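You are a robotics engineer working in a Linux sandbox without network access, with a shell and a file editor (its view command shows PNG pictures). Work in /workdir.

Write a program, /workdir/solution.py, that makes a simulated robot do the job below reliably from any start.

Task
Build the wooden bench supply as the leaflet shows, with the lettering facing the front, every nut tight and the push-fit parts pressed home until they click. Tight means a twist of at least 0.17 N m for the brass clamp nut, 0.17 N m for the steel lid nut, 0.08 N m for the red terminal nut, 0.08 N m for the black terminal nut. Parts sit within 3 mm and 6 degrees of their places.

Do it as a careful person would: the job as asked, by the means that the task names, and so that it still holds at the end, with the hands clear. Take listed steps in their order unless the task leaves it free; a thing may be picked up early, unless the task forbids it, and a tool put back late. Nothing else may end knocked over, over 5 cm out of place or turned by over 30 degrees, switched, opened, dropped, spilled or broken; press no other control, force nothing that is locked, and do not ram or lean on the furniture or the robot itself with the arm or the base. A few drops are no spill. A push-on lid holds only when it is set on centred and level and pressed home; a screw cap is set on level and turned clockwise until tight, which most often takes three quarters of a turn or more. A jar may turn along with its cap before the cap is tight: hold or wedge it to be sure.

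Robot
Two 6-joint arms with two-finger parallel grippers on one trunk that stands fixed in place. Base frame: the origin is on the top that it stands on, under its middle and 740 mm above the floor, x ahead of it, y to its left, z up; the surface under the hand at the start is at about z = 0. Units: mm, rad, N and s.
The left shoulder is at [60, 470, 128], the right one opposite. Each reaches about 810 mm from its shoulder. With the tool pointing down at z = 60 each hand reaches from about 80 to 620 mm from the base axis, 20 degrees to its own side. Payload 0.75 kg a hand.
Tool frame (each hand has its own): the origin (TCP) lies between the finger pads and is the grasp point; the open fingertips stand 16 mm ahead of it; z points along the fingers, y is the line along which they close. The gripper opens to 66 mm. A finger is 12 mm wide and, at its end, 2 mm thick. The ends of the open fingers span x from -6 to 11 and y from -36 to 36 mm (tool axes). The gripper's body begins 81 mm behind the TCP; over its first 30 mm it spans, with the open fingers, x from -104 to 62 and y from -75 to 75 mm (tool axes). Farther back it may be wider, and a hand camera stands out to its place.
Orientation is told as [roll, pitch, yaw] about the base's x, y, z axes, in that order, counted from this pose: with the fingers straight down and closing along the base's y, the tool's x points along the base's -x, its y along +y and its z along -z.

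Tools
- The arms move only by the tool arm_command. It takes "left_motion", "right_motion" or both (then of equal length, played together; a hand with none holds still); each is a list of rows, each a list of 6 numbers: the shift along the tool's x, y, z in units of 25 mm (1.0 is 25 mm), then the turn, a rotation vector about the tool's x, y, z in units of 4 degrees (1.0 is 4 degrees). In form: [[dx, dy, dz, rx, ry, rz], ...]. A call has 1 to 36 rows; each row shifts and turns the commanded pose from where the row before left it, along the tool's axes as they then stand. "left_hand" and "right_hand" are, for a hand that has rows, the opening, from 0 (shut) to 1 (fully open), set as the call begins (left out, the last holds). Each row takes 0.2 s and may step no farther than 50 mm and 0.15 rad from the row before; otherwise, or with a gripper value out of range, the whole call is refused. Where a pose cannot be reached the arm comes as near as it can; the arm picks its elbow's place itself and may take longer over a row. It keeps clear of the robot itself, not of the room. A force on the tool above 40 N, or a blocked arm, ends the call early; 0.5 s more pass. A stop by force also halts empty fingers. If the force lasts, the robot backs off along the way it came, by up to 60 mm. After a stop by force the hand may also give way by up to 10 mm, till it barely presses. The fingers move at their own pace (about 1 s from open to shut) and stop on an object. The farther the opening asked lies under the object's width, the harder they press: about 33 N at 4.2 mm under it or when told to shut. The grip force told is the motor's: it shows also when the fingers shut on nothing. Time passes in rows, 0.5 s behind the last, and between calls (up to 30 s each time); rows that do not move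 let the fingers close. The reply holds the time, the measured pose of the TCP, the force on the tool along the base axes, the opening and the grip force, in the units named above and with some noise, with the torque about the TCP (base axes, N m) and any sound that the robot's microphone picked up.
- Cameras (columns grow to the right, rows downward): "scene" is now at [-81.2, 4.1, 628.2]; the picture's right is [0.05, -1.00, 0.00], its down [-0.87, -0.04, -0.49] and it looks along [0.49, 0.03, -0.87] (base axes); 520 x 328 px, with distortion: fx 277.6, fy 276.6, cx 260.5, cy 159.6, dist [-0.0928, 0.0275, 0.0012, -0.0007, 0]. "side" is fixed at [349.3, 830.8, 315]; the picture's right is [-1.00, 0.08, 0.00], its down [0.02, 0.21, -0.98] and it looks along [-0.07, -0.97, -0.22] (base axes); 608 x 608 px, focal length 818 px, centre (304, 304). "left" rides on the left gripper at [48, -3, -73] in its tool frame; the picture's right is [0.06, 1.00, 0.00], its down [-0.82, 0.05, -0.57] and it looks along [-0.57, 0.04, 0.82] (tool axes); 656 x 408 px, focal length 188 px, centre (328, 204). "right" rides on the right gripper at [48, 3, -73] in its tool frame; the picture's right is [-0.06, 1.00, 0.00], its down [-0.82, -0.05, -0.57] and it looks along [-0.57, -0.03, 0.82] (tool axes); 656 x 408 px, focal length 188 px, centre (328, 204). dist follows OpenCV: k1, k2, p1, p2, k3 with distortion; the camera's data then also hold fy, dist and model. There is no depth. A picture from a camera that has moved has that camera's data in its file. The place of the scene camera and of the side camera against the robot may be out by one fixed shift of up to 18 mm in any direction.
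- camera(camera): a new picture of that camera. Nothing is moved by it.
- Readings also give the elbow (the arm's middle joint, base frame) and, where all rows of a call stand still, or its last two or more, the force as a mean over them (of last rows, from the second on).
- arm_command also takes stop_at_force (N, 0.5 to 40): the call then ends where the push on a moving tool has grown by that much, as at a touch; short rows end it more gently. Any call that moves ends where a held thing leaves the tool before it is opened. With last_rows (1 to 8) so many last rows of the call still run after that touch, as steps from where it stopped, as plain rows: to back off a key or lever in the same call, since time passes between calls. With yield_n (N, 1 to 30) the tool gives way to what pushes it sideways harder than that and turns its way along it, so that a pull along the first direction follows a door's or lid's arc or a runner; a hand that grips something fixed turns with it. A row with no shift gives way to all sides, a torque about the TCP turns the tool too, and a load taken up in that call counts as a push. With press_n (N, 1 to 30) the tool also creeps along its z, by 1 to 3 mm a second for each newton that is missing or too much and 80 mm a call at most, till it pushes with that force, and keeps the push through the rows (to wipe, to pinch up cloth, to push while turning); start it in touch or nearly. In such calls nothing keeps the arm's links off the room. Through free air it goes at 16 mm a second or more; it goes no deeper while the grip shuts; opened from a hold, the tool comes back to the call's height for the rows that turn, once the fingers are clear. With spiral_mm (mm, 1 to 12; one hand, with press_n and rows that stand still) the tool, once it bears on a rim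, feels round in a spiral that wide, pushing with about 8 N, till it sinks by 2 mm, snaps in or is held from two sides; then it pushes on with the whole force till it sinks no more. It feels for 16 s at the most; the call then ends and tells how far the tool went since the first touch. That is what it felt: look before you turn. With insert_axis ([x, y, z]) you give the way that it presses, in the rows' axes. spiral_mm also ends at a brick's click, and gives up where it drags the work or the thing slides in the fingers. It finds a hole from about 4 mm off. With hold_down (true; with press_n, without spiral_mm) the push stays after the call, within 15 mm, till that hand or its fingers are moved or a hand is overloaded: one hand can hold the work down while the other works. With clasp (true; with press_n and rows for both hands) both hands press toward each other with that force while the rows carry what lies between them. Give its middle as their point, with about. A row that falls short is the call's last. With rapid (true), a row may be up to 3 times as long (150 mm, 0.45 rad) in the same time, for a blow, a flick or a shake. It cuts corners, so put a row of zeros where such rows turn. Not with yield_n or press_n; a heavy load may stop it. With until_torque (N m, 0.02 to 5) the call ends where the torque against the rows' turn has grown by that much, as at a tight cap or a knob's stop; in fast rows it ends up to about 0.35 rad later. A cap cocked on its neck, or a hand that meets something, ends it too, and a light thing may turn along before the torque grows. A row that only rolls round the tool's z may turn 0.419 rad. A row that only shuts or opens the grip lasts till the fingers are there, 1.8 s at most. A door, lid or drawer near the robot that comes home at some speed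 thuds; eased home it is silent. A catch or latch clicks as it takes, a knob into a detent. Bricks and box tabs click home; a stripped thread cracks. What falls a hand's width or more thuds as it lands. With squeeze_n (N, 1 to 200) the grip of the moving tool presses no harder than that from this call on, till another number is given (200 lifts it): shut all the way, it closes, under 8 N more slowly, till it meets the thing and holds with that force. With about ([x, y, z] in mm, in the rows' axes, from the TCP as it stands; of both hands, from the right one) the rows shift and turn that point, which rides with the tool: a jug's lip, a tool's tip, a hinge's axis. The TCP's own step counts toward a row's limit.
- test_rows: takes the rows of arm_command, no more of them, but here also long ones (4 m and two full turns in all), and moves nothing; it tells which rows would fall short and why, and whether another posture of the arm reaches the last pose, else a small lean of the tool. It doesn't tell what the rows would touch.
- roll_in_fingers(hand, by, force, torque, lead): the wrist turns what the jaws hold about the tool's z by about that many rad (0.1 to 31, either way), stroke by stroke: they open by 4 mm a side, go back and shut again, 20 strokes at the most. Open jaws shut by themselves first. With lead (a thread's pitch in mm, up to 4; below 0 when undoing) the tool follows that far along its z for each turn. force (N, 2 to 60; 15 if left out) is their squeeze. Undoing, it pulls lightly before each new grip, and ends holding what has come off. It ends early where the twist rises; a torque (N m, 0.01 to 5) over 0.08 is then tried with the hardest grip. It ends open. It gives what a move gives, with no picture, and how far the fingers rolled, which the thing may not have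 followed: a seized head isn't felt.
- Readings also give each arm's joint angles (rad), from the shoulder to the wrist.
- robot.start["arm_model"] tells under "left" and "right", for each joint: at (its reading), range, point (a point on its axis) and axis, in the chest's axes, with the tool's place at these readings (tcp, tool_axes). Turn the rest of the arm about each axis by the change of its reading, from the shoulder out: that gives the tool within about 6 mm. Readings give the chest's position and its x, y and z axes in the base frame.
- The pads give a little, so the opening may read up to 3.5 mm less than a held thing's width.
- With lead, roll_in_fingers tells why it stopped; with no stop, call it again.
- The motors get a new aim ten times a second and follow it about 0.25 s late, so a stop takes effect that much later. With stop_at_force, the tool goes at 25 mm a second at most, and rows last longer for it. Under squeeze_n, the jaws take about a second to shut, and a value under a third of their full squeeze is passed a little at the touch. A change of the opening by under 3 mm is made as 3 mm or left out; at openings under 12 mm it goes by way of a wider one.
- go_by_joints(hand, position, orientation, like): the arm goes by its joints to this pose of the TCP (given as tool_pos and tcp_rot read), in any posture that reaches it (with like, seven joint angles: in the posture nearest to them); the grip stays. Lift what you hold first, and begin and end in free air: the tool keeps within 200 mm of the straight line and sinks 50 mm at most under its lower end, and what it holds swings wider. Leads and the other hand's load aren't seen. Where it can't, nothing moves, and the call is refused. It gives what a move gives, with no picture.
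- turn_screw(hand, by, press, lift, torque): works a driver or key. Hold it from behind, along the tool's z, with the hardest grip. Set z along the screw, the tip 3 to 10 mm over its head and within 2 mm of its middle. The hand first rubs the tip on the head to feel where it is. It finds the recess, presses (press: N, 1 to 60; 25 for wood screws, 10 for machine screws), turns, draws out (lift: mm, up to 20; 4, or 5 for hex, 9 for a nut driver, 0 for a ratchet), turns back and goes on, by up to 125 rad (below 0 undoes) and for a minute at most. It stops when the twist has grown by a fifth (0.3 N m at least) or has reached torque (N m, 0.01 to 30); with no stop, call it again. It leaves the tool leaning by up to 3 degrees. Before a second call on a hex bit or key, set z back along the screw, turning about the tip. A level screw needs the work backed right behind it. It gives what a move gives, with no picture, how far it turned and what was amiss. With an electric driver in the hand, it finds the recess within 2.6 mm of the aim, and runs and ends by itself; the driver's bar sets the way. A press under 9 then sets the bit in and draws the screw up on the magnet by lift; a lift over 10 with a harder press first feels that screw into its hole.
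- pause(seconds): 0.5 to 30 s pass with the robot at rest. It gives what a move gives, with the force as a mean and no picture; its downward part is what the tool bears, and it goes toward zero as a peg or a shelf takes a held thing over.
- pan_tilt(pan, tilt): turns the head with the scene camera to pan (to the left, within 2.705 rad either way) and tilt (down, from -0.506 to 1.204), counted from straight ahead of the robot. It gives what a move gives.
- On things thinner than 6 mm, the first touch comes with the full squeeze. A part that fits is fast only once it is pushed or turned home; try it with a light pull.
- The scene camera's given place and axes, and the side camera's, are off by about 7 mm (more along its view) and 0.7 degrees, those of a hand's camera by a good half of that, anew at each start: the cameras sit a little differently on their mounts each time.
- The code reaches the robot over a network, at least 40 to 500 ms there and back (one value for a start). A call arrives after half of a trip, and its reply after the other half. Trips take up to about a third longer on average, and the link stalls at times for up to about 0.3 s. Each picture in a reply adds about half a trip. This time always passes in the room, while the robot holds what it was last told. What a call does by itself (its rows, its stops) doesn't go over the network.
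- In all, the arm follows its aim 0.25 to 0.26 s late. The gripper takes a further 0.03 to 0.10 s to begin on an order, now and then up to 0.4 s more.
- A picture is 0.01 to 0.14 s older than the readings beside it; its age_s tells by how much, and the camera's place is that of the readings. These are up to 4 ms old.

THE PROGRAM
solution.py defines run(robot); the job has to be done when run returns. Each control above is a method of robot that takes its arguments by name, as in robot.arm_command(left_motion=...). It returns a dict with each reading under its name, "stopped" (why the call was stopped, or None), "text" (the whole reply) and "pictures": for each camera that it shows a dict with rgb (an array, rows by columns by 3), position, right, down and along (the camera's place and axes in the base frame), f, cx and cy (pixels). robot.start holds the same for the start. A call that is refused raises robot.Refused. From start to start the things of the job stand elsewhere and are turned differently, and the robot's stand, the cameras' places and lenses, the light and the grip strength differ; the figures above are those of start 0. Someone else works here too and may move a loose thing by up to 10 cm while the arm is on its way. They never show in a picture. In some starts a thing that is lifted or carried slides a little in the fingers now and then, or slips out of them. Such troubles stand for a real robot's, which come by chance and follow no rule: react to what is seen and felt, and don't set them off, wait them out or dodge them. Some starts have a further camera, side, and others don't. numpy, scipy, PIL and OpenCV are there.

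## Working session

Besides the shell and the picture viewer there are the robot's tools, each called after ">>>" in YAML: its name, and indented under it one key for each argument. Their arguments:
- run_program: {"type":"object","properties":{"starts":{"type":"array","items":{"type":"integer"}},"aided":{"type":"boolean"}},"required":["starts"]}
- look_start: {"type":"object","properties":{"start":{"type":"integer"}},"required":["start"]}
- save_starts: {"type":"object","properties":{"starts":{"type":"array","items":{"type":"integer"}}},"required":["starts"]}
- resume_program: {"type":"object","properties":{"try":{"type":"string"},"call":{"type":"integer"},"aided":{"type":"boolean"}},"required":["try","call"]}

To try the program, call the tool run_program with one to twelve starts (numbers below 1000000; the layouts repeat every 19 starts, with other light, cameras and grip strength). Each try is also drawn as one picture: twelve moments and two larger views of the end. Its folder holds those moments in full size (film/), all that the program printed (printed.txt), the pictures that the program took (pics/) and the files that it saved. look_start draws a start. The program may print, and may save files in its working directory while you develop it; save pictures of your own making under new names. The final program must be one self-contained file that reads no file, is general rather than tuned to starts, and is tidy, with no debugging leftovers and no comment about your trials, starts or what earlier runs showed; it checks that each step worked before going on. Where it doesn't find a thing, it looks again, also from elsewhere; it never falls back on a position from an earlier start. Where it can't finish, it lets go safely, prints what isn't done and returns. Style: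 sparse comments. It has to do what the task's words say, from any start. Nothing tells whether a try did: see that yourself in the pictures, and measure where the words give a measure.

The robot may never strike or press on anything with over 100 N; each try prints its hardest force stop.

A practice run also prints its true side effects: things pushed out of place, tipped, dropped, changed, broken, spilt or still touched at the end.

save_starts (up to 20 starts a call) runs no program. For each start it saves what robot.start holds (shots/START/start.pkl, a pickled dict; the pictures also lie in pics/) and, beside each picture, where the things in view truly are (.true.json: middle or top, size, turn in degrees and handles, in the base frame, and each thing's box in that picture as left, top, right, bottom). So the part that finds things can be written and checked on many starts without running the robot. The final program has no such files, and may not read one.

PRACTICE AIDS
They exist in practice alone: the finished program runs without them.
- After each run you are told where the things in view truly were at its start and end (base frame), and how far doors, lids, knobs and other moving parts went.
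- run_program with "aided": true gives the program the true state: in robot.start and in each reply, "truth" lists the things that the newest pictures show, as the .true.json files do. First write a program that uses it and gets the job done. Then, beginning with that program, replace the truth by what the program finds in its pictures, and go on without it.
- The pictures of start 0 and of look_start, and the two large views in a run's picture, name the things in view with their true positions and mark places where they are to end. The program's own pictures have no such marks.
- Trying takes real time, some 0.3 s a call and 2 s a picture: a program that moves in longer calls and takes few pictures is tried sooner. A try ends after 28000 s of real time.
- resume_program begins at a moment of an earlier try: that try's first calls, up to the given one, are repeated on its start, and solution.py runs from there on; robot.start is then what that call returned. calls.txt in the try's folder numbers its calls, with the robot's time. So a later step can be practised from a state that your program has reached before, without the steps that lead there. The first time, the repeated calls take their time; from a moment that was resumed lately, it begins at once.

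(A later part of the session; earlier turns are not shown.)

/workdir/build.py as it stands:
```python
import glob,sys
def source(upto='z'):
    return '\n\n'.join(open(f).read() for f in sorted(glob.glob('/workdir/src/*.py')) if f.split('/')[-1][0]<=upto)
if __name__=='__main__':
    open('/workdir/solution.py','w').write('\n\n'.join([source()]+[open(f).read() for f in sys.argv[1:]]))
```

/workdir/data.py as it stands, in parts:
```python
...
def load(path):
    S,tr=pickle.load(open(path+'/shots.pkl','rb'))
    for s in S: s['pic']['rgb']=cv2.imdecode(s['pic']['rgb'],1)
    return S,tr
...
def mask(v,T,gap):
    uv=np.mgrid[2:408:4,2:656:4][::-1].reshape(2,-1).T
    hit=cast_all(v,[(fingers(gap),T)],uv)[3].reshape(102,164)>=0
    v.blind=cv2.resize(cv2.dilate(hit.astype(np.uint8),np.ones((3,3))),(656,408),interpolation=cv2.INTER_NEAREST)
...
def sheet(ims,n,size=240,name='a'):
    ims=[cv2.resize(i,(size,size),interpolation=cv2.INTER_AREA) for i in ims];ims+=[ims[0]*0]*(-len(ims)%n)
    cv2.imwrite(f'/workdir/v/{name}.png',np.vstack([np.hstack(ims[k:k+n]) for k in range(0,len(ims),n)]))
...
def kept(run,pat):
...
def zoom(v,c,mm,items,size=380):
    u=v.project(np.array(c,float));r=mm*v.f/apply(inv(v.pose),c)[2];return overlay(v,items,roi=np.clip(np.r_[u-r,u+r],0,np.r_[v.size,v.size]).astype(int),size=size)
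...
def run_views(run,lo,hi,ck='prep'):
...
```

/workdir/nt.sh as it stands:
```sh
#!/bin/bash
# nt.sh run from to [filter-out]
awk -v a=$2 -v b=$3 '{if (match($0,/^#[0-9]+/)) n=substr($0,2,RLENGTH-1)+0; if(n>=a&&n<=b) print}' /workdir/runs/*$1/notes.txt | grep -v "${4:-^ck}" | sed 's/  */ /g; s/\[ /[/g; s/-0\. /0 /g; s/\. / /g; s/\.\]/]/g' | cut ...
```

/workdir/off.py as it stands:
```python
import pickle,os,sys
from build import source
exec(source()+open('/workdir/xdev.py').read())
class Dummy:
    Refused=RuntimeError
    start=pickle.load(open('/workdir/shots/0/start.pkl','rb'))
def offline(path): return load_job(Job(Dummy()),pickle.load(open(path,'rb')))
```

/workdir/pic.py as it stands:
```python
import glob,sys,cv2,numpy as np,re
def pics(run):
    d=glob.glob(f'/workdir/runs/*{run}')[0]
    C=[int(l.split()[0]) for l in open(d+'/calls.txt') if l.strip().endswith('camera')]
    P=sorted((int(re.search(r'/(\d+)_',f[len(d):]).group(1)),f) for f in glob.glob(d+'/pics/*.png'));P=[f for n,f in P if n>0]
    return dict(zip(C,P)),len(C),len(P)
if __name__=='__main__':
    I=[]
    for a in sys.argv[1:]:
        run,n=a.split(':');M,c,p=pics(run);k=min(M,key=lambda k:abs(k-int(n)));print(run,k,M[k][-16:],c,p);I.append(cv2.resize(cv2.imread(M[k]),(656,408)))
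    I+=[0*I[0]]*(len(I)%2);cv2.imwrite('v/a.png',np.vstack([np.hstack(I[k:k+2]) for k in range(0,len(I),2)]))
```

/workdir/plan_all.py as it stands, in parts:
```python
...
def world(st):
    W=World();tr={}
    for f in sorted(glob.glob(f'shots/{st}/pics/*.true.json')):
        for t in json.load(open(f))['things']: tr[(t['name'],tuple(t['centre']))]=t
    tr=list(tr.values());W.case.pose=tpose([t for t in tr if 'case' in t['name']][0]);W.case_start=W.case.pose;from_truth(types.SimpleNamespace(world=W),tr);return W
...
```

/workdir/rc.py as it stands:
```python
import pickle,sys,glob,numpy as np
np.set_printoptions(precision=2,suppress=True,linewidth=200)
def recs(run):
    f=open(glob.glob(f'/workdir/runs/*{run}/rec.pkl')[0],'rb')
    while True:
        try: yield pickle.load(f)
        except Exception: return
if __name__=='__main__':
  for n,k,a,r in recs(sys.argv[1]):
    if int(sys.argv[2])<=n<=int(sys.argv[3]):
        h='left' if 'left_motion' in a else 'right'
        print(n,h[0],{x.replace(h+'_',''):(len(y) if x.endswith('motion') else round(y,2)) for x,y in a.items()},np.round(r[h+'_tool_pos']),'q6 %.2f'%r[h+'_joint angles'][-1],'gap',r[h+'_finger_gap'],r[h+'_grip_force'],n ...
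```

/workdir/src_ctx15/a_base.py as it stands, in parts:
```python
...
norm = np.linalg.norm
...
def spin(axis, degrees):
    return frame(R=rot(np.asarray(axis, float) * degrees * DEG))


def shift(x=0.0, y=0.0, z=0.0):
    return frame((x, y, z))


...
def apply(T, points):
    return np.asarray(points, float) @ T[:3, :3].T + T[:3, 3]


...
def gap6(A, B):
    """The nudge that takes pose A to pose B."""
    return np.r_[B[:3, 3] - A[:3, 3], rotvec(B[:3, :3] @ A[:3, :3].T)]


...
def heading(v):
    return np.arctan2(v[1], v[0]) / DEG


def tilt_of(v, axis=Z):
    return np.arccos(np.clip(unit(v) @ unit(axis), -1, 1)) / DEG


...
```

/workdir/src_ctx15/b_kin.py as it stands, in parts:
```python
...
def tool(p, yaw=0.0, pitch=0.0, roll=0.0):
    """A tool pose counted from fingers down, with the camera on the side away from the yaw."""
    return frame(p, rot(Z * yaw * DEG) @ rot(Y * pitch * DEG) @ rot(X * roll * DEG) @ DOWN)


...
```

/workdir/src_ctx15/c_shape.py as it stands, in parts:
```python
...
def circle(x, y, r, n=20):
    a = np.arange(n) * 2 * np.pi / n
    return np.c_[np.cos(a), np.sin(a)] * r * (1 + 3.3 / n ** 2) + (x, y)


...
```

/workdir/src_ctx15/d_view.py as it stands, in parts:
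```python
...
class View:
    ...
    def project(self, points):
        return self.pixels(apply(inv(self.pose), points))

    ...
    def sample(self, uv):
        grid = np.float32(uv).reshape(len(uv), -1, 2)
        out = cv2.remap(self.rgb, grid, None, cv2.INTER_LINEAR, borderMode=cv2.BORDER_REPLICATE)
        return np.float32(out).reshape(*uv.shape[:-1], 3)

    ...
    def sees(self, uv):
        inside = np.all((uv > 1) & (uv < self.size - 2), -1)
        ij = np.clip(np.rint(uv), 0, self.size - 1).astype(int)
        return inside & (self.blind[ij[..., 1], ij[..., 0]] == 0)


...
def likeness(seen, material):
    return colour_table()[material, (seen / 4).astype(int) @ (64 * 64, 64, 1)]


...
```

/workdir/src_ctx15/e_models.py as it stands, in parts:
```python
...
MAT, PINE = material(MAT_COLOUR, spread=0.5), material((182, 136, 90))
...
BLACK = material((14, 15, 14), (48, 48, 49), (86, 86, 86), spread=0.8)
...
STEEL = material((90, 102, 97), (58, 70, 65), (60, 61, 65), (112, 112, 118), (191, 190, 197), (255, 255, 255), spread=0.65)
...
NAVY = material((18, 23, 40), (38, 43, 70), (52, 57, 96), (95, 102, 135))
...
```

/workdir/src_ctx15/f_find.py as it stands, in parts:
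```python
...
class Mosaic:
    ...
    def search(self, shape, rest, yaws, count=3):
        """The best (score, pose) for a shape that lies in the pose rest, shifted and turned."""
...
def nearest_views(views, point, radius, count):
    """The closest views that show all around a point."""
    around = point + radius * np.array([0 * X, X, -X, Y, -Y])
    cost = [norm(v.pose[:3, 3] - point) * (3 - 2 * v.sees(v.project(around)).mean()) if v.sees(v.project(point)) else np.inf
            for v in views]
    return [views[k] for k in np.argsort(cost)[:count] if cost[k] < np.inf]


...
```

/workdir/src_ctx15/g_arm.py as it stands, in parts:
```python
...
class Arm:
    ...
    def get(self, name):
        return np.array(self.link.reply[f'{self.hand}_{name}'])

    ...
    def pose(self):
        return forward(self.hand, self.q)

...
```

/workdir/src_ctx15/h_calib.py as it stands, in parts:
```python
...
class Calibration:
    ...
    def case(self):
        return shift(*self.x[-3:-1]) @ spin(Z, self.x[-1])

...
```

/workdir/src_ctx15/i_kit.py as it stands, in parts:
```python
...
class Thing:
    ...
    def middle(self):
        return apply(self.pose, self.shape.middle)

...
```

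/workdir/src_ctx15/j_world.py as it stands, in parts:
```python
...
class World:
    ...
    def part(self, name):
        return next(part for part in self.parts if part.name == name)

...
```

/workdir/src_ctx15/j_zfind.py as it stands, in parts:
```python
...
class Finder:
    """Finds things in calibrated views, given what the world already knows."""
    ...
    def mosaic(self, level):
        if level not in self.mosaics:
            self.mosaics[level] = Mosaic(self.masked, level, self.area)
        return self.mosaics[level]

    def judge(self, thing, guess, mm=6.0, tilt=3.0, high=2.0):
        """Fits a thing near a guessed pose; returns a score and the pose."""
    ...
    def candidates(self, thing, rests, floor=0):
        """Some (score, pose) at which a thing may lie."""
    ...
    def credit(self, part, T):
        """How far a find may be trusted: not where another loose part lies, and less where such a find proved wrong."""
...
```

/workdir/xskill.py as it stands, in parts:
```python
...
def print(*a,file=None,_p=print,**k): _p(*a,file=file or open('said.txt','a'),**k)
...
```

```bash
cd /workdir; ./nt.sh 043_start207 610 900 "dip\|roll\|close_in\|^ck" | head -50; echo; ./nt.sh 043_start206 341 500 "roll\|close_in\|^ck" | head -90
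```

```text
#610 hold 0.26 [0.1 0 -0.3 0 0.1 0 ] 30.8
#610 track board 0.48 n877 [-0.1 -0.5 0.4 0.4 -0.1 0 ]
 seen [0.3 -0.3 1.4 -0.6 -0.6 0.1] true 0 0 3 yaw -1 tilt 2
#613 ! heard: snap
== #616 heat sink snap true 0 -1 -0 yaw 0 tilt 0 112s fetch2 put_down1
#672 TROUBLE the capacitor was not found
#731 find done
#737 track case 0.41 n1548 [0.4 0.7 -1.9 -1.9 -1 0.7]
#749 track case 0.49 n680 [1 -2.8 -0.3 -2.9 -1.2 0.3]
#754 measure capacitor True 0.47 [1.5 0 1.3 -1.9 0.5 0.6]
#765 TROUBLE the capacitor is held the wrong way up
#769 hold 0.29 [-0.1 0.1 0.5 0.1 0.1 0.1] 20.4
#770 ! stopped in row 5 (left hand): the force on the tool passed its limit at 44 N (the readings are from after the sto
#774 hold 0.29 [-0.1 0.1 0.4 0 0.1 0 ] 20.4
#775 ! stopped in row 5 (left hand): the force on the tool passed its limit at 40 N (the readings are from after the sto
#778 ! stopped in row 4 (left hand): the force on the tool passed its limit at 40 N (the readings are from after the sto
#781 ! stopped in row 4 (left hand): the force on the tool passed its limit at 40 N (the readings are from after the sto
#784 ! stopped in row 3 (left hand): the force on the tool passed its limit at 41 N (the readings are from after the sto
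#787 ! stopped in row 4 (left hand): the force on the tool passed its limit at 56 N (the readings are from after the sto
#791 hold 0.27 [-0.1 0 0.2 0 0 0.1] 20.3
#792 ! stopped in row 4 (left hand): the force on the tool passed its limit at 44 N (the readings are from after the sto
#797 ! stopped in row 5 (left hand): the force on the tool passed its limit at 40 N (the readings are from after the sto

#346 measure board True 0.63 [2.7 1.6 -1.9 0.1 -0.2 0.5]
#358 hold 0.55 [0.6 -0.6 -0.3 0.1 0.5 0.3] 8.7
#358 fetch board left True lean 1 [0.5 -0.6 -1 0.1 0.7 0.3]
#360 hold 0.58 [0 0 0 0 0.2 -0.3] 8.7
#360 track case 0.66 n286 [0.8 -1.3 -0.5 0.1 0.1 -0.3]
#362 hold 0.59 [0 0 0 -0.1 0.1 -0.1] 8.7
#362 track case 0.64 n607 [0.1 0.1 0.1 0 0 0 ]
#364 hold 0.59 [0.1 -0.1 -0.4 -0.1 -0.4 0.1] 8.7
#364 track case 0.57 n570 [0 0.1 0.4 0.1 -0.3 -0.1]
#364 presented [0.5 -0.5 27.1 -0.7 -0.7 0.2] true 2 -0 26 yaw 0 tilt 1
#373 dip 5.9 2 [-1.2 -0.6 5 ] [1 -3 5] 
 ! case moved [0 -2 0] by call 374
#374 dip 0.5 2.5 2.5 [-0.4 -0.5 4.8] [-2 7 1] 
#375 dip 2.0 5 0 [-0.2 -0.8 4.3] [-2 8 7] 
#376 hold 0.56 [0.2 -0.3 -0.1 1.5 0.1 -0.3] 9.0
#376 track case 0.65 n126 [-0.3 -0.4 0.4 -0.1 -0.2 0.3]
 seen [-0.9 -0.1 4.1 0 1.5 -0.2] true 0 1 3 yaw 0 tilt 1
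#377 dip 2.0 8 1.5 [-0.5 0.3 2.1] [-3 9 8] 
#378 hold 0.56 [0 -0.2 -0.1 1.2 -0.3 -0.1] 9.0
#378 track case 0.67 n114 [0 -0.1 -0.1 0 0.1 0.1]
 seen [-0.9 0.2 2.3 -0.4 3.2 -0.2] true 1 -0 2 yaw 0 tilt 3
#379 dip -5.0 [-0.9 0.3 2.6] [3 -7 -1] 
#384 dip 4.6 2 [0.3 -0.6 7.1] [-1 -2 4] 
 ! case moved [2 -2 1] by call 385
#385 dip 0.5 2.5 2.5 [1.6 0.3 7.2] [-2 2 0] 
#386 dip 2.0 5 0 [1.7 0.2 7.2] [-2 6 0] 
#387 dip 2.0 6 2 [3 0.3 6.2] [-2 5 2] 
#388 dip -5.0 [2.9 0.9 10.9] [2 -7 -5] 
 ! case moved [2 0 0] by call 389
#393 dip 5.1 2 [1 1.8 7.3] [-3 5 4] 
#394 dip 0.5 2.5 2.5 [1.1 2.3 6.5] [-3 4 2] 
#395 dip 2.0 5 0 [1.3 2.5 5.6] [-2 3 8] 
#396 dip -5.0 [1.3 2.6 5.9] [2 -5 -4] 
 ! case moved [-1 2 -1] by call 400
 ! case moved [-2 0 0] by call 401
#405 dip 4.3 2 [0 -0.6 7.1] [-2 8 3] 
#406 dip 0.5 2.5 2.5 [0 -0.7 5.5] [-2 8 1] 
#407 dip 2.0 5 0 [0 -0.8 5.4] [-1 6 6] 
#408 hold 0.54 [0 0.4 0 -1.3 0.2 0.2] 9.0
#408 track case 0.67 n115 [0.2 -1.3 0.2 -0.3 -0.3 0.5]
 seen [-1.1 -0.7 5.5 -0.8 -0.5 -0.7] true -1 -1 5 yaw -1 tilt 1
#409 dip -5.0 [-1.4 -0.6 6.5] [0 -5 -5] 
 ! case moved [2 -1 1] by call 410
 ! case moved [-2 -1 1] by call 412
#416 dip 4.5 2 [-1.2 -0.9 6.4] [-3 7 2] 
#417 dip 0.5 2.5 2.5 [-0.5 -0.2 5.9] [-2 6 -1] 
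#418 dip 2.0 5 0 [-0.4 -0.5 5.6] [-1 2 6] 
#419 dip 2.0 6 2 [0 0 2.6] [0 -2 8] 
#420 hold 0.55 [0 -0.5 -0.2 1.6 -0.3 -0.5] 9.0
#420 track case 0.64 n119 [-0.1 -0.6 -0.1 0.2 0.2 0.5]
 seen [-1.5 0.1 2.8 0.2 2.2 0.1] true 0 -0 2 yaw 0 tilt 2
#421 dip 2.0 8 1.5 [-1.5 -0.1 1.8] [0 -2 11] 
#422 hold 0.54 [0 0.1 -0.1 0.4 -0.2 0.4] 9.0
#422 track case 0.66 n112 [-0.3 0.2 0 0 0.1 0 ]
 seen [-1.2 0.1 1.9 0 2.9 -0.3] true 0 -0 1 yaw 0 tilt 2
#423 dip 1.9 2 0 [-1.1 0.1 2.1] [0 -2 6] 
#424 dip 2.1 4 0 [-1.2 0 2 ] [-1 3 7] 
#425 dip 2.0 5 1.2 [-1.3 0.1 1.7] [-1 4 7] 
#426 dip 1.7 8 2 [-1.5 -0.2 1.1] [-2 1 11] 
#427 dip 1.1 11 2 [-1.6 -0.1 0.6] [-1 3 16] 
#427 lower done
#434 track case 0.49 n751 [0.4 -1.6 -0.4 -0.1 0.1 1.2]
#434 TROUBLE the board is not on its seat
#449 find done
#454 measure board True 0.69 [-0.7 0.5 -0.1 0.1 -0.1 0.1]
 ! case moved [-1 -2 1] by call 460
 ! case moved [4 -2 2] by call 461
#462 hold 0.48 [0.3 -0.2 0.2 0.3 0.3 -0.1] 8.7
#462 fetch board right True lean 10 [-0.9 -0.2 -1.4 0.3 -0.1 -0.1]
 ! case moved [28 40 -12] by call 463
#464 hold 0.41 [-0.1 -0.2 0.2 0.5 0.5 0.2] 9.0
 ! case moved [-17 -58 22] by call 465
#476 find_case done
#476 TROUBLE the case was not seen where it had been
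#482 hold 0.66 [0.1 0.1 0.2 -0.5 -0.5 0 ] 8.7
#486 dip 5.0 2 [126.5 -234.8 -20.4] [-1 -7 21] 
#489 put_down done
#494 measure board True 0.63 [0.2 -0.1 1.2 0.1 0.1 -0.1]
```

```bash
cd /workdir; python3 pic.py 043_start207:735 043_start207:753 043_start207:765 043_start207:769; cat > t.py <<'E'
import pickle,glob,numpy as np
from off import *
for f in sorted(glob.glob('runs/043_start207/k/*')):
    n=int(f.split('/')[-1][:4])
    if n in (754,) or n<130 and 'measure' in f or 520<n<560 and 'measure' in f:
        d=pickle.load(open(f,'rb'))
        print(f,[(t['name'][:10],t['centre'],t['yaw'],t['tilt']) for t in d['truth'] if any(k in t['name'] for k in('capac','rack','panel ','case'))])
j=offline('runs/043_start207/ck_prep.pkl');print([(t.name,t.middle.round()) for t in j.world.things if t.local is not None],[t.name for t in j.world.things if t.local is None])
E
python3 t.py; head -3 runs/043_start207/said.txt
```

```text
043_start207 735 ics/791_left.png 199 199
043_start207 752 ics/809_left.png 199 199
043_start207 765 ics/822_left.png 199 199
043_start207 769 ics/826_left.png 199 199
runs/043_start207/k/0125_measure_transformer.pkl [('plywood su', [323.0, 14.0, 46.0], -80.0, 0), ('blue smoot', [398.0, 322.0, 11.0], 95.0, 90), ('black pane', [279.0, -326.0, 12.0], 149.0, 0)]
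runs/043_start207/k/0547_measure_heat_sink.pkl [('plywood su', [314.0, 5.0, 46.0], -68.0, 0), ('blue smoot', [398.0, 322.0, 11.0], 95.0, 90), ('black pane', [279.0, -326.0, 12.0], 149.0, 0)]
runs/043_start207/k/0754_measure_capacitor.pkl [('plywood su', [314.0, 4.0, 46.0], -68.0, 0), ('blue smoot', [398.0, 322.0, 11.0], 95.0, 90), ('black pane', [279.0, -326.0, 12.0], 149.0, 0)]
[('case', array([328.,  26.,  46.])), ('transformer', array([222., 171.,  16.])), ('disc', array([280., 268.,  17.])), ('brass nut', array([381., 144.,   7.])), ('board', array([338., 361.,   8.])), ('heat sink', array([458., 224.,  15.])), ('back panel', array([534., 237.,  36.])), ('front panel', array([489., 237.,  36.])), ('lid', array([ 443., -170.,   17.])), ('lid nut', array([527., -23.,   7.])), ('lid nut', array([466., 102.,   6.])), ('outlet', array([532.,  33.,   7.])), ('voltmeter', array([ 277., -331.,   10.])), ('switch', array([ 219., -166.,    8.])), ('red nut', array([ 148., -123.,    9.])), ('black nut', array([ 155., -182.,    9.])), ('knob', array([ 111., -220.,    8.])), ('rack', array([398., 238.,  12.])), ('stand', array([-13.,   0., 310.])), ('leaflet', array([664., -32., 150.]))] ['capacitor']
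missing ['capacitor'] {'left': 150.0, 'right': np.float64(36.0)}
   ! case moved [ -3. -16.   1.] by call 115
While fitting the transformer: the transformer stood beside its place.
```

View /workdir/v/a.png

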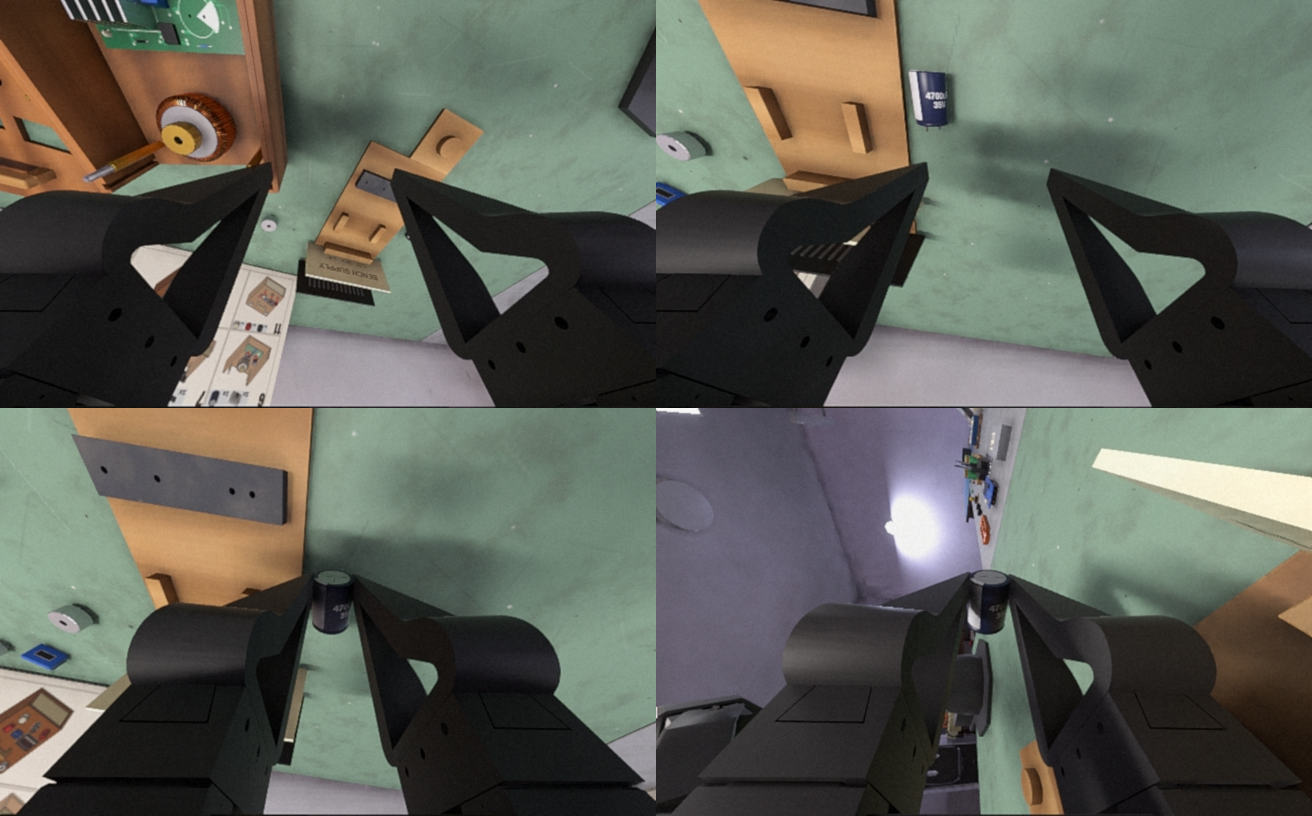

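```bash
cd /workdir; cat > t.py <<'E'
from data import *
import off
j,V=run_views('043_start207',616,672,'done4')
W=j.world;p=W.part('capacitor');F=off.Finder(W,V);F.mask(W.rack)
print(len(V))
for s,T in sorted(F.candidates(p,p.rests),key=lambda o:-o[0])[:6]: print(round(s,2),apply(T,p.shape.middle).round(),round(heading(T[:3,2])),F.credit(p,T))
print([(round(s,2),T[:2,3].round()) for s,T in F.mosaic(12).search(p.shape,p.rests[0],range(0,360,15),6)])
c=np.array([398,322,11.]);ims=[]
for yaw in (0,180):
  for roll in (0,90,180,270):
    T=shift(*c)@spin(Z,95+yaw)@spin(X,90)@spin(Z,roll)@shift(z=-13);s,T=F.judge(p,T);print(yaw,roll,round(s,2),apply(T,p.shape.middle).round(),round(heading(T[:3,2])))
for v in off.nearest_views(V,c,15,4): ims.append(zoom(v,c,40,[(p.shape,T)]))
sheet(ims,4,330)
E
python3 t.py; grep -n "def capacitor_solids" -A8 src/e_models.py
```

```text
26
0.28 [407. 317.  10.] -177 1.0
0.11 [420. 316.  11.] -7 1.0
0.01 [351. 213.  26.] -102 1.0
0.01 [352. 267.  27.] -111 1.0
[(0.65, array([391., 316.])), (0.32, array([433., 318.])), (0.31, array([351., 256.])), (0.3, array([349., 198.])), (0.27, array([357., 234.])), (0.26, array([357., 214.]))]
0 0 0.18 [402. 320.  10.] 1
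0 90 0.22 [402. 320.   8.] 5
0 180 0.21 [402. 320.   8.] 5
0 270 0.11 [402. 320.   8.] 5
180 0 0.2 [403. 321.  14.] -170
180 90 0.2 [403. 322.  13.] -171
180 180 0.21 [401. 322.  17.] -169
180 270 0.11 [401. 323.  14.] -171
94:def capacitor_solids():
95-    a = np.linspace(-24, 24, 4) * DEG
96-    s = [rod(0, 0, 11, 0, 28.8, NAVY, n=24), rod(0, 0, 11, 28.8, 30, NAVY, top=10.3, n=24), decal(circle(0, 0, 8.28), 30, STEEL),
97-         prism(11.2 * np.c_[-np.cos(a), np.sin(a)], 1, 28.8, WHITE)]
98-    return s + [rod(5 * k, 0, 0.8, -5, 0, STEEL, n=8) for k in SIDES]
99-
100-
101-def plug_solids(cap, body, colour):
102-    """A part that clicks into the lid; cap and body are half width, half depth and height."""
```

View /workdir/v/a.png

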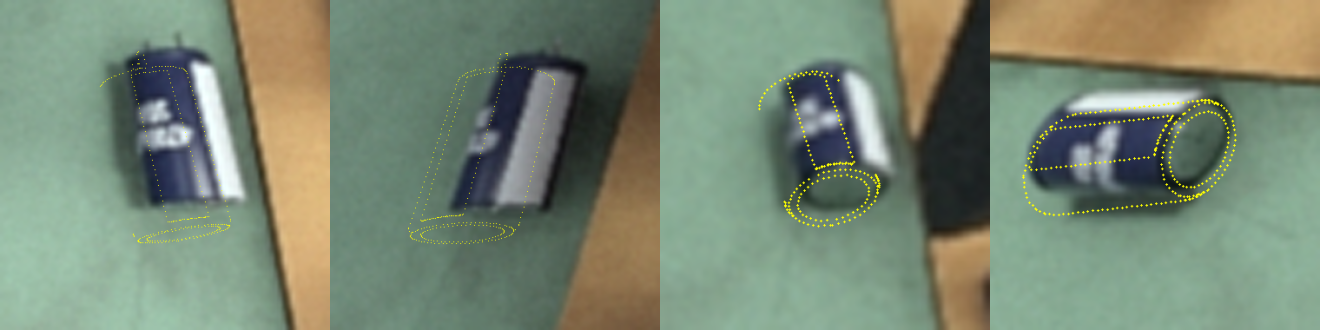

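```bash
cd /workdir; cat > t.py <<'E'
from data import *
import glob
rows=[];ims=[]
for r in sorted(glob.glob('runs/04[123]_start*')):
    run=r.split('/')[-1]
    if not any('capacitor snap' in l for l in open(r+'/sum.txt')) or any('capacitor TROUBLE' in l for l in open(r+'/sum.txt')): continue
    for d in kept(run,'measure_capacitor')[:1]+kept(run,'hold_capacitor')[:1]:
        p=d['W'].part('capacitor');T=d.get('pose',p.local)
        if 'local' in d: T=d['views'][0].tool@d['local']
        for v in d['views']:
            for z,way in((30,1),(0,-1)):
                uv=v.project(apply(T,[np.c_[circle(0,0,5,12),[z]*12]]));a=tilt_of(v.pose[:3,3]-apply(T,z*Z),way*T[:3,2])
                if a<76 and v.sees(uv).all():
                    s=v.sample(uv);rows.append((way,round(a),np.median(s.reshape(-1,3),0).round(),*[round(float(likeness(s,c).mean()),2) for c in(STEEL,MAT,NAVY,BLACK)],run[4:],d['file'][5:9]))
for r in sorted(rows,key=lambda r:(r[0],r[3])): 
    if r[0]<0 or r[3]<.8: print(*r)
print(len(rows))
E
python3 t.py; grep -n "def likeness" -B22 -A14 src/d_view.py | cut -c1-170
```

```text
-1 70 [14. 20. 30.] 0.0 0.0 0.73 0.41 start185 hold
-1 57 [19. 26. 43.] 0.01 0.0 0.94 0.22 start179 hold
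-1 55 [16. 24. 41.] 0.01 0.0 0.94 0.17 start198 hold
-1 65 [23. 32. 48.] 0.02 0.0 0.92 0.2 start167 hold
-1 64 [25. 34. 50.] 0.02 0.01 0.94 0.24 start186 hold
-1 64 [20. 26. 42.] 0.02 0.0 0.93 0.32 start198 meas
-1 66 [27. 36. 48.] 0.02 0.01 0.88 0.3 start200 hold
-1 66 [21. 28. 40.] 0.02 0.01 0.89 0.39 start204 hold
-1 64 [32. 42. 58.] 0.05 0.01 0.93 0.21 start181 hold
-1 67 [28. 27. 42.] 0.05 0.01 0.77 0.49 start187 hold
-1 66 [22. 22. 32.] 0.06 0.01 0.6 0.68 start206 hold
-1 65 [27. 38. 50.] 0.07 0.01 0.85 0.36 start152 hold
-1 64 [22. 31. 44.] 0.07 0.01 0.93 0.3 start179 meas
-1 68 [34. 44. 59.] 0.07 0.01 0.82 0.34 start190 hold
-1 65 [19. 26. 40.] 0.08 0.03 0.92 0.29 start192 hold
-1 64 [30. 40. 61.] 0.09 0.01 0.92 0.2 start154 hold
-1 66 [38. 49. 67.] 0.09 0.02 0.89 0.18 start162 hold
-1 65 [18. 24. 38.] 0.1 0.03 0.88 0.34 start173 hold
-1 74 [22. 28. 34.] 0.12 0.03 0.63 0.74 start185 meas
-1 66 [30. 39. 53.] 0.13 0.02 0.82 0.26 start159 hold
-1 68 [33. 43. 57.] 0.15 0.03 0.78 0.35 start197 hold
-1 71 [22. 29. 36.] 0.17 0.04 0.6 0.71 start173 meas
-1 66 [28. 36. 48.] 0.18 0.04 0.77 0.46 start166 hold
-1 72 [124. 154. 136.] 0.18 1.0 0.1 0.03 start192 meas
-1 72 [31. 40. 46.] 0.18 0.05 0.52 0.66 start200 meas
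-1 74 [35. 46. 52.] 0.2 0.07 0.5 0.5 start190 meas
-1 72 [29. 38. 48.] 0.25 0.07 0.69 0.54 start167 meas
-1 71 [32. 40. 49.] 0.26 0.03 0.64 0.59 start159 meas
-1 71 [32. 40. 46.] 0.26 0.08 0.58 0.62 start166 meas
-1 71 [30. 41. 50.] 0.26 0.06 0.65 0.56 start204 meas
-1 71 [38. 48. 62.] 0.28 0.05 0.72 0.4 start154 meas
-1 71 [37. 48. 56.] 0.28 0.05 0.57 0.51 start181 meas
-1 72 [32. 42. 47.] 0.3 0.06 0.53 0.65 start152 meas
-1 56 [24. 32. 46.] 0.31 0.06 0.72 0.43 start179 meas
-1 71 [34. 44. 54.] 0.33 0.08 0.6 0.52 start186 meas
-1 62 [34. 30. 42.] 0.36 0.05 0.32 0.89 start155 meas
-1 75 [46. 38. 36.] 0.4 0.06 0.12 0.67 start206 meas
-1 74 [38. 48. 56.] 0.41 0.09 0.49 0.62 start197 meas
-1 74 [52. 44. 47.] 0.43 0.05 0.13 0.69 start187 meas
-1 72 [44. 54. 64.] 0.44 0.08 0.56 0.41 start162 meas
1 73 [101. 121. 110.] 0.62 0.95 0.17 0.22 start175 hold
50
47-        self.blind = cv2.resize(hit, self.blind.shape[::-1], interpolation=cv2.INTER_NEAREST)
48-
49-    def sees(self, uv):
50-        inside = np.all((uv > 1) & (uv < self.size - 2), -1)
51-        ij = np.clip(np.rint(uv), 0, self.size - 1).astype(int)
52-        return inside & (self.blind[ij[..., 1], ij[..., 0]] == 0)
53-
54-
55-@functools.lru_cache(None)
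56-def colour_table():
57-    """For each material and colour, 0..1: how near the colour is to the material's range of looks."""
58-    seen = (np.mgrid[:64, :64, :64].reshape(3, -1).T * 4 + 1.5).astype(np.float32)
59-    table = []
60-    for looks, spread in LOOKS:
61-        least = np.inf
62-        for a, b in zip(looks, looks[1:]):
63-            off = seen - a - np.clip((seen - a) @ (b - a) / ((b - a) @ (b - a)), 0, 1)[:, None] * (b - a)
64-            least = np.minimum(least, off.var(1) * 3 + 0.6 * off.mean(1) ** 2)
65-        table.append(1 / (1 + (least / (spread * (9 + 0.065 * norm(seen, axis=1))) ** 2) ** 2))
66-    return np.float32(table)
67-
68-
69:def likeness(seen, material):
70-    return colour_table()[material, (seen / 4).astype(int) @ (64 * 64, 64, 1)]
71-
72-
73-def cast_all(view, things, uv):
74-    """Depth, colour, normal and index of the nearest of some (shape, pose) at each pixel."""
75-    n = len(uv)
76-    depth, colour, normal, which = np.full(n, np.inf), np.full(n, -1), np.zeros((n, 3)), np.full(n, -1)
77-    rays = view.rays(uv)
78-    for k, (shape, T) in enumerate(things):
79-        C = inv(T) @ view.pose
80-        d, face = shape.cast(C[:3, 3], rays @ C[:3, :3].T)
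81-        hit = d < depth
82-        depth[hit], which[hit] = d[hit], k
83-        colour[hit], normal[hit] = shape.colour[face[hit]], shape.normal[face[hit]] @ T[:3, :3].T
```

```bash
cd /workdir; ls runs/043_start206/k | awk -F_ '$1>420 && $1<470'; cat > t.py <<'E'
from data import *
import off
d=kept('043_start206','0434_inspect')[0];W=d['W'];p=W.part('board');V=d['views']
print([(t['name'][:10],t['centre'],t['yaw'],t['tilt']) for t in d['truth'] if any(k in t['name'] for k in('board','case'))])
print(W.case.pose[:3,3],heading(W.case.pose[:3,0]),gap6(p.seated,p.pose))
ims=[zoom(v,p.middle,75,[(p.shape,p.pose),(W.case.shape,W.case.pose)],500) for v in V]
sheet(ims,len(ims),500)
E
python3 t.py; python3 rc.py 043_start206 427 434; ./nt.sh 043_start206 427 436 xx
```

```text
0422_hold_board.pkl
0434_inspect_board.pkl
0454_measure_board.pkl
0462_hold_board.pkl
0464_hold_board.pkl
[('plywood su', [294.0, -14.0, 46.0], -85.0, 0), ('green regu', [258.0, -16.0, 37.0], -86.0, 8)]
[292.4 -12.9   1. ] -85.46030221014308 [ 0. -0.  3. -0.  0. -0.]
427 l {'motion': 29} [239. -28.  42.] q6 -1.86 gap 9.0 33.1 [-1.  3. 16.] 0.03 
428 l {'motion': 2} [239. -28.  44.] q6 -1.86 gap 8.7 33.1 [-3. 11. -4.] 0.03 
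429 l {'motion': 1, 'hand': 0.28} [240. -31.  45.] q6 -1.85 gap 18.9 0.1 [-1.  1.  0.] -0.02 
430 l {'motion': 7} [241. -33.  78.] q6 -1.86 gap 18.9 0.2 [-1. -0. -4.] 0.04 
431 l {'motion': 1, 'hand': 1.0} [241. -33.  81.] q6 -1.86 gap 65.4 0.1 [ 1. -0. -2.] 0.03 
433 l {'motion': 3} [189. -38.  99.] q6 -1.76 gap 65.4 0.0 [ 2. -9. -0.] -0.07 
#427 dip 1.1 11 2 [-1.6 -0.1 0.6] [-1 3 16] 
#427 lower done
#434 track case 0.49 n751 [0.4 -1.6 -0.4 -0.1 0.1 1.2]
#434 TROUBLE the board is not on its seat
```

View /workdir/v/a.png

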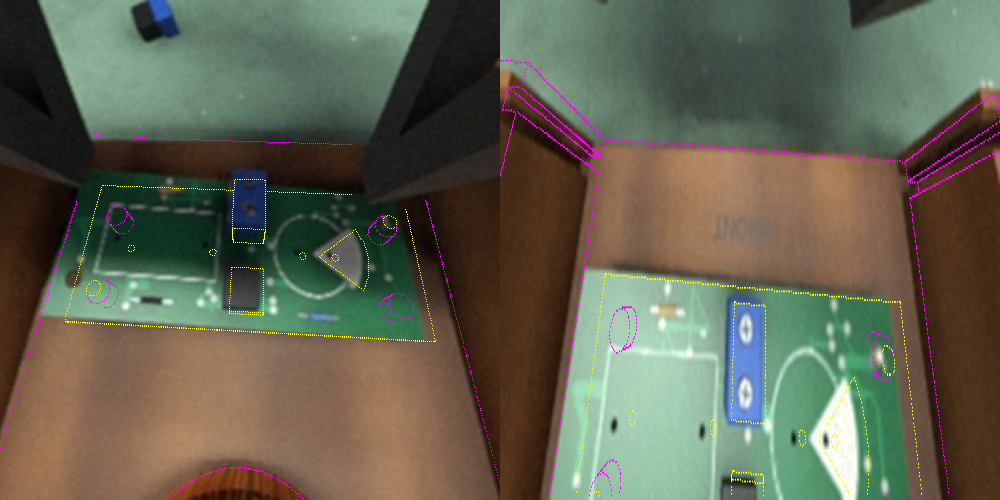

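```bash
cd /workdir; python3 rc.py 043_start206 455 466; python3 pic.py 043_start206:462 043_start206:464
```

```text
455 r {'motion': 1, 'hand': 0.34} [247. -10.  83.] q6 1.16 gap 22.5 0.1 [ 4. 10.  0.] -0.02 
456 r {'motion': 4} [247. -10.  70.] q6 1.16 gap 22.5 0.0 [-0.  1.  2.] 0.07 
457 r {'motion': 4} [247. -12.  59.] q6 1.18 gap 22.5 0.0 [-2. -4.  1.] 0.05 
458 r {'motion': 2} [248.  -9.  58.] q6 1.17 gap 22.5 0.1 [ 3.  7. -1.] -0.07 
459 r {'motion': 2} [247. -10.  53.] q6 1.17 gap 22.5 0.0 [0. 0. 2.] 0.01 
460 r {'motion': 1, 'hand': 0.0} [246. -11.  51.] q6 1.17 gap 9.0 33.0 [-1. -5.  1.] -0.02 
461 r {'motion': 7} [246. -15.  65.] q6 1.17 gap 8.7 32.9 [ 1.  2. -7.] -0.09 
463 r {'motion': 7} [284.  31. 131.] q6 1.07 gap 9.0 32.7 [ -5. -12.  -5.] -0.05 
465 r {'motion': 18} [ 330. -419.  201.] q6 -0.17 gap 8.7 33.1 [4. 1. 2.] -0.06 
466 l {'motion': 1, 'hand': 1.0} [330. 421. 202.] q6 -0.18 gap 65.4 0.2 [ 0. -0.  0.] 0.02 
043_start206 462 cs/509_right.png 373 373
043_start206 464 cs/511_right.png 373 373
```

View /workdir/v/a.png

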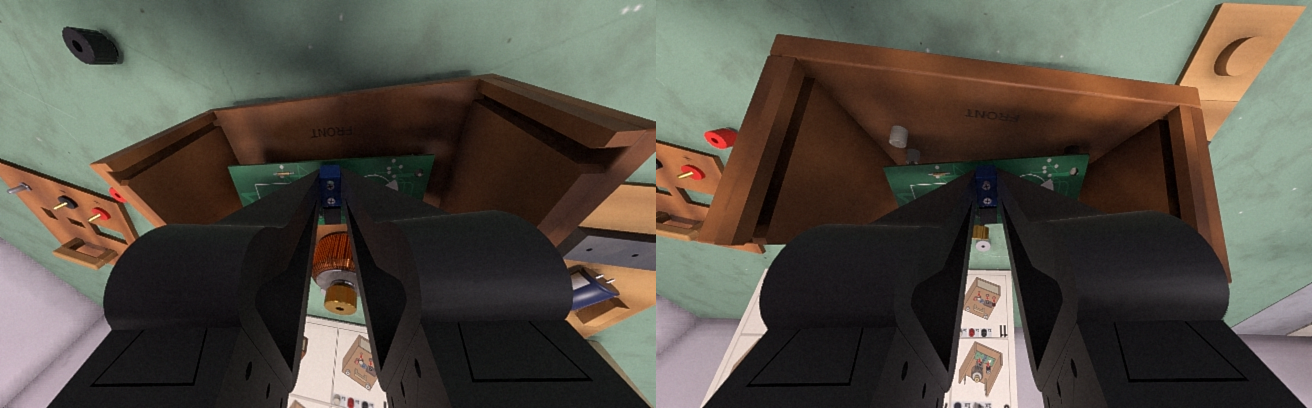

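```bash
cd /workdir; python3 rc.py 043_start199 726 736; cat > t.py <<'E'
from data import *
import off
ims=[]
for pat in ('0740_meas','0756_meas','0835_meas','0854_meas','0894_meas'):
    d=kept('043_start199',pat)[0];W=d['W'];V=d['views'];P=d['before']
    p=min([p for p in W.parts if p.name=='lid nut' and p.local is not None],key=lambda p:norm(p.pose[:3,3]-P[:3,3]))
    print(pat,P[:3,3].round(),p.pose[:3,3].round(),round(tilt_of(p.pose[:3,2])),[(t['centre'],t['tilt']) for t in d['truth'] if 'lid nut' in t['name']])
    ims+=[zoom(v,p.middle,55,[(p.shape,p.pose),(p.shape,P)],300) for v in V[-2:]]
sheet(ims,4,300)
E
python3 t.py
```

```text
726 r {'motion': 5} [ 87. 138.  36.] q6 -1.72 gap 20.0 33.3 [-0.  1.  2.] 0.03 
727 r {'motion': 2} [ 87. 138.  32.] q6 -1.73 gap 20.0 33.1 [-3. -8.  2.] -0.03 
728 r {'motion': 2} [ 87. 138.  30.] q6 -1.73 gap 20.0 32.9 [-3. -9.  2.] -0.02 
729 r {'motion': 2} [ 88. 138.  30.] q6 -1.73 gap 20.0 33.6 [-3. -7.  3.] -0.02 
730 r {'motion': 2} [ 88. 138.  30.] q6 -1.72 gap 20.0 33.1 [-3. -8.  2.] -0.06 
731 r {'motion': 6} [ 88. 139.  30.] q6 -1.72 gap 20.0 32.3 [ 0. -3.  6.] 0.08 
732 r {'motion': 2} [ 88. 139.  30.] q6 -1.72 gap 20.0 33.0 [-1. -5.  0.] 0.01 
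733 r {'motion': 1, 'hand': 0.46} [ 88. 139.  30.] q6 -1.72 gap 30.0 0.1 [-1. -5.  2.] 0.07 
734 r {'motion': 7} [ 88. 138.  58.] q6 -1.66 gap 30.0 0.1 [ 1.  2. -3.] -0.05 
735 r {'motion': 29} [ 318. -416.  202.] q6 -0.15 gap 30.0 0.1 [3. 1. 1.] -0.01 
736 l {'motion': 1, 'hand': 1.0} [316. 424. 198.] q6 -0.18 gap 66.0 0.1 [ 0. -1. -0.] 0.06 
0740_meas [ 97. 137.  11.] [ 80. 148.  10.] 90 [([80.0, 147.0, 10.0], 90), ([407.0, -108.0, 8.0], 0)]
0756_meas [ 80. 148.  10.] [ 80. 148.  10.] 90 [([51.0, 166.0, 10.0], 90), ([407.0, -108.0, 8.0], 0)]
0835_meas [ 413. -116.   17.] [ 413. -113.   16.] 173 [([51.0, 166.0, 10.0], 90), ([407.0, -108.0, 8.0], 0)]
0854_meas [ 406. -119.   10.] [ 404. -115.   11.] 90 [([51.0, 166.0, 10.0], 90), ([407.0, -108.0, 8.0], 0)]
0894_meas [ 365. -423.   -3.] [ 365. -421.   -3.] 0 [([51.0, 166.0, 10.0], 90), ([362.0, -415.0, 8.0], 0)]
```

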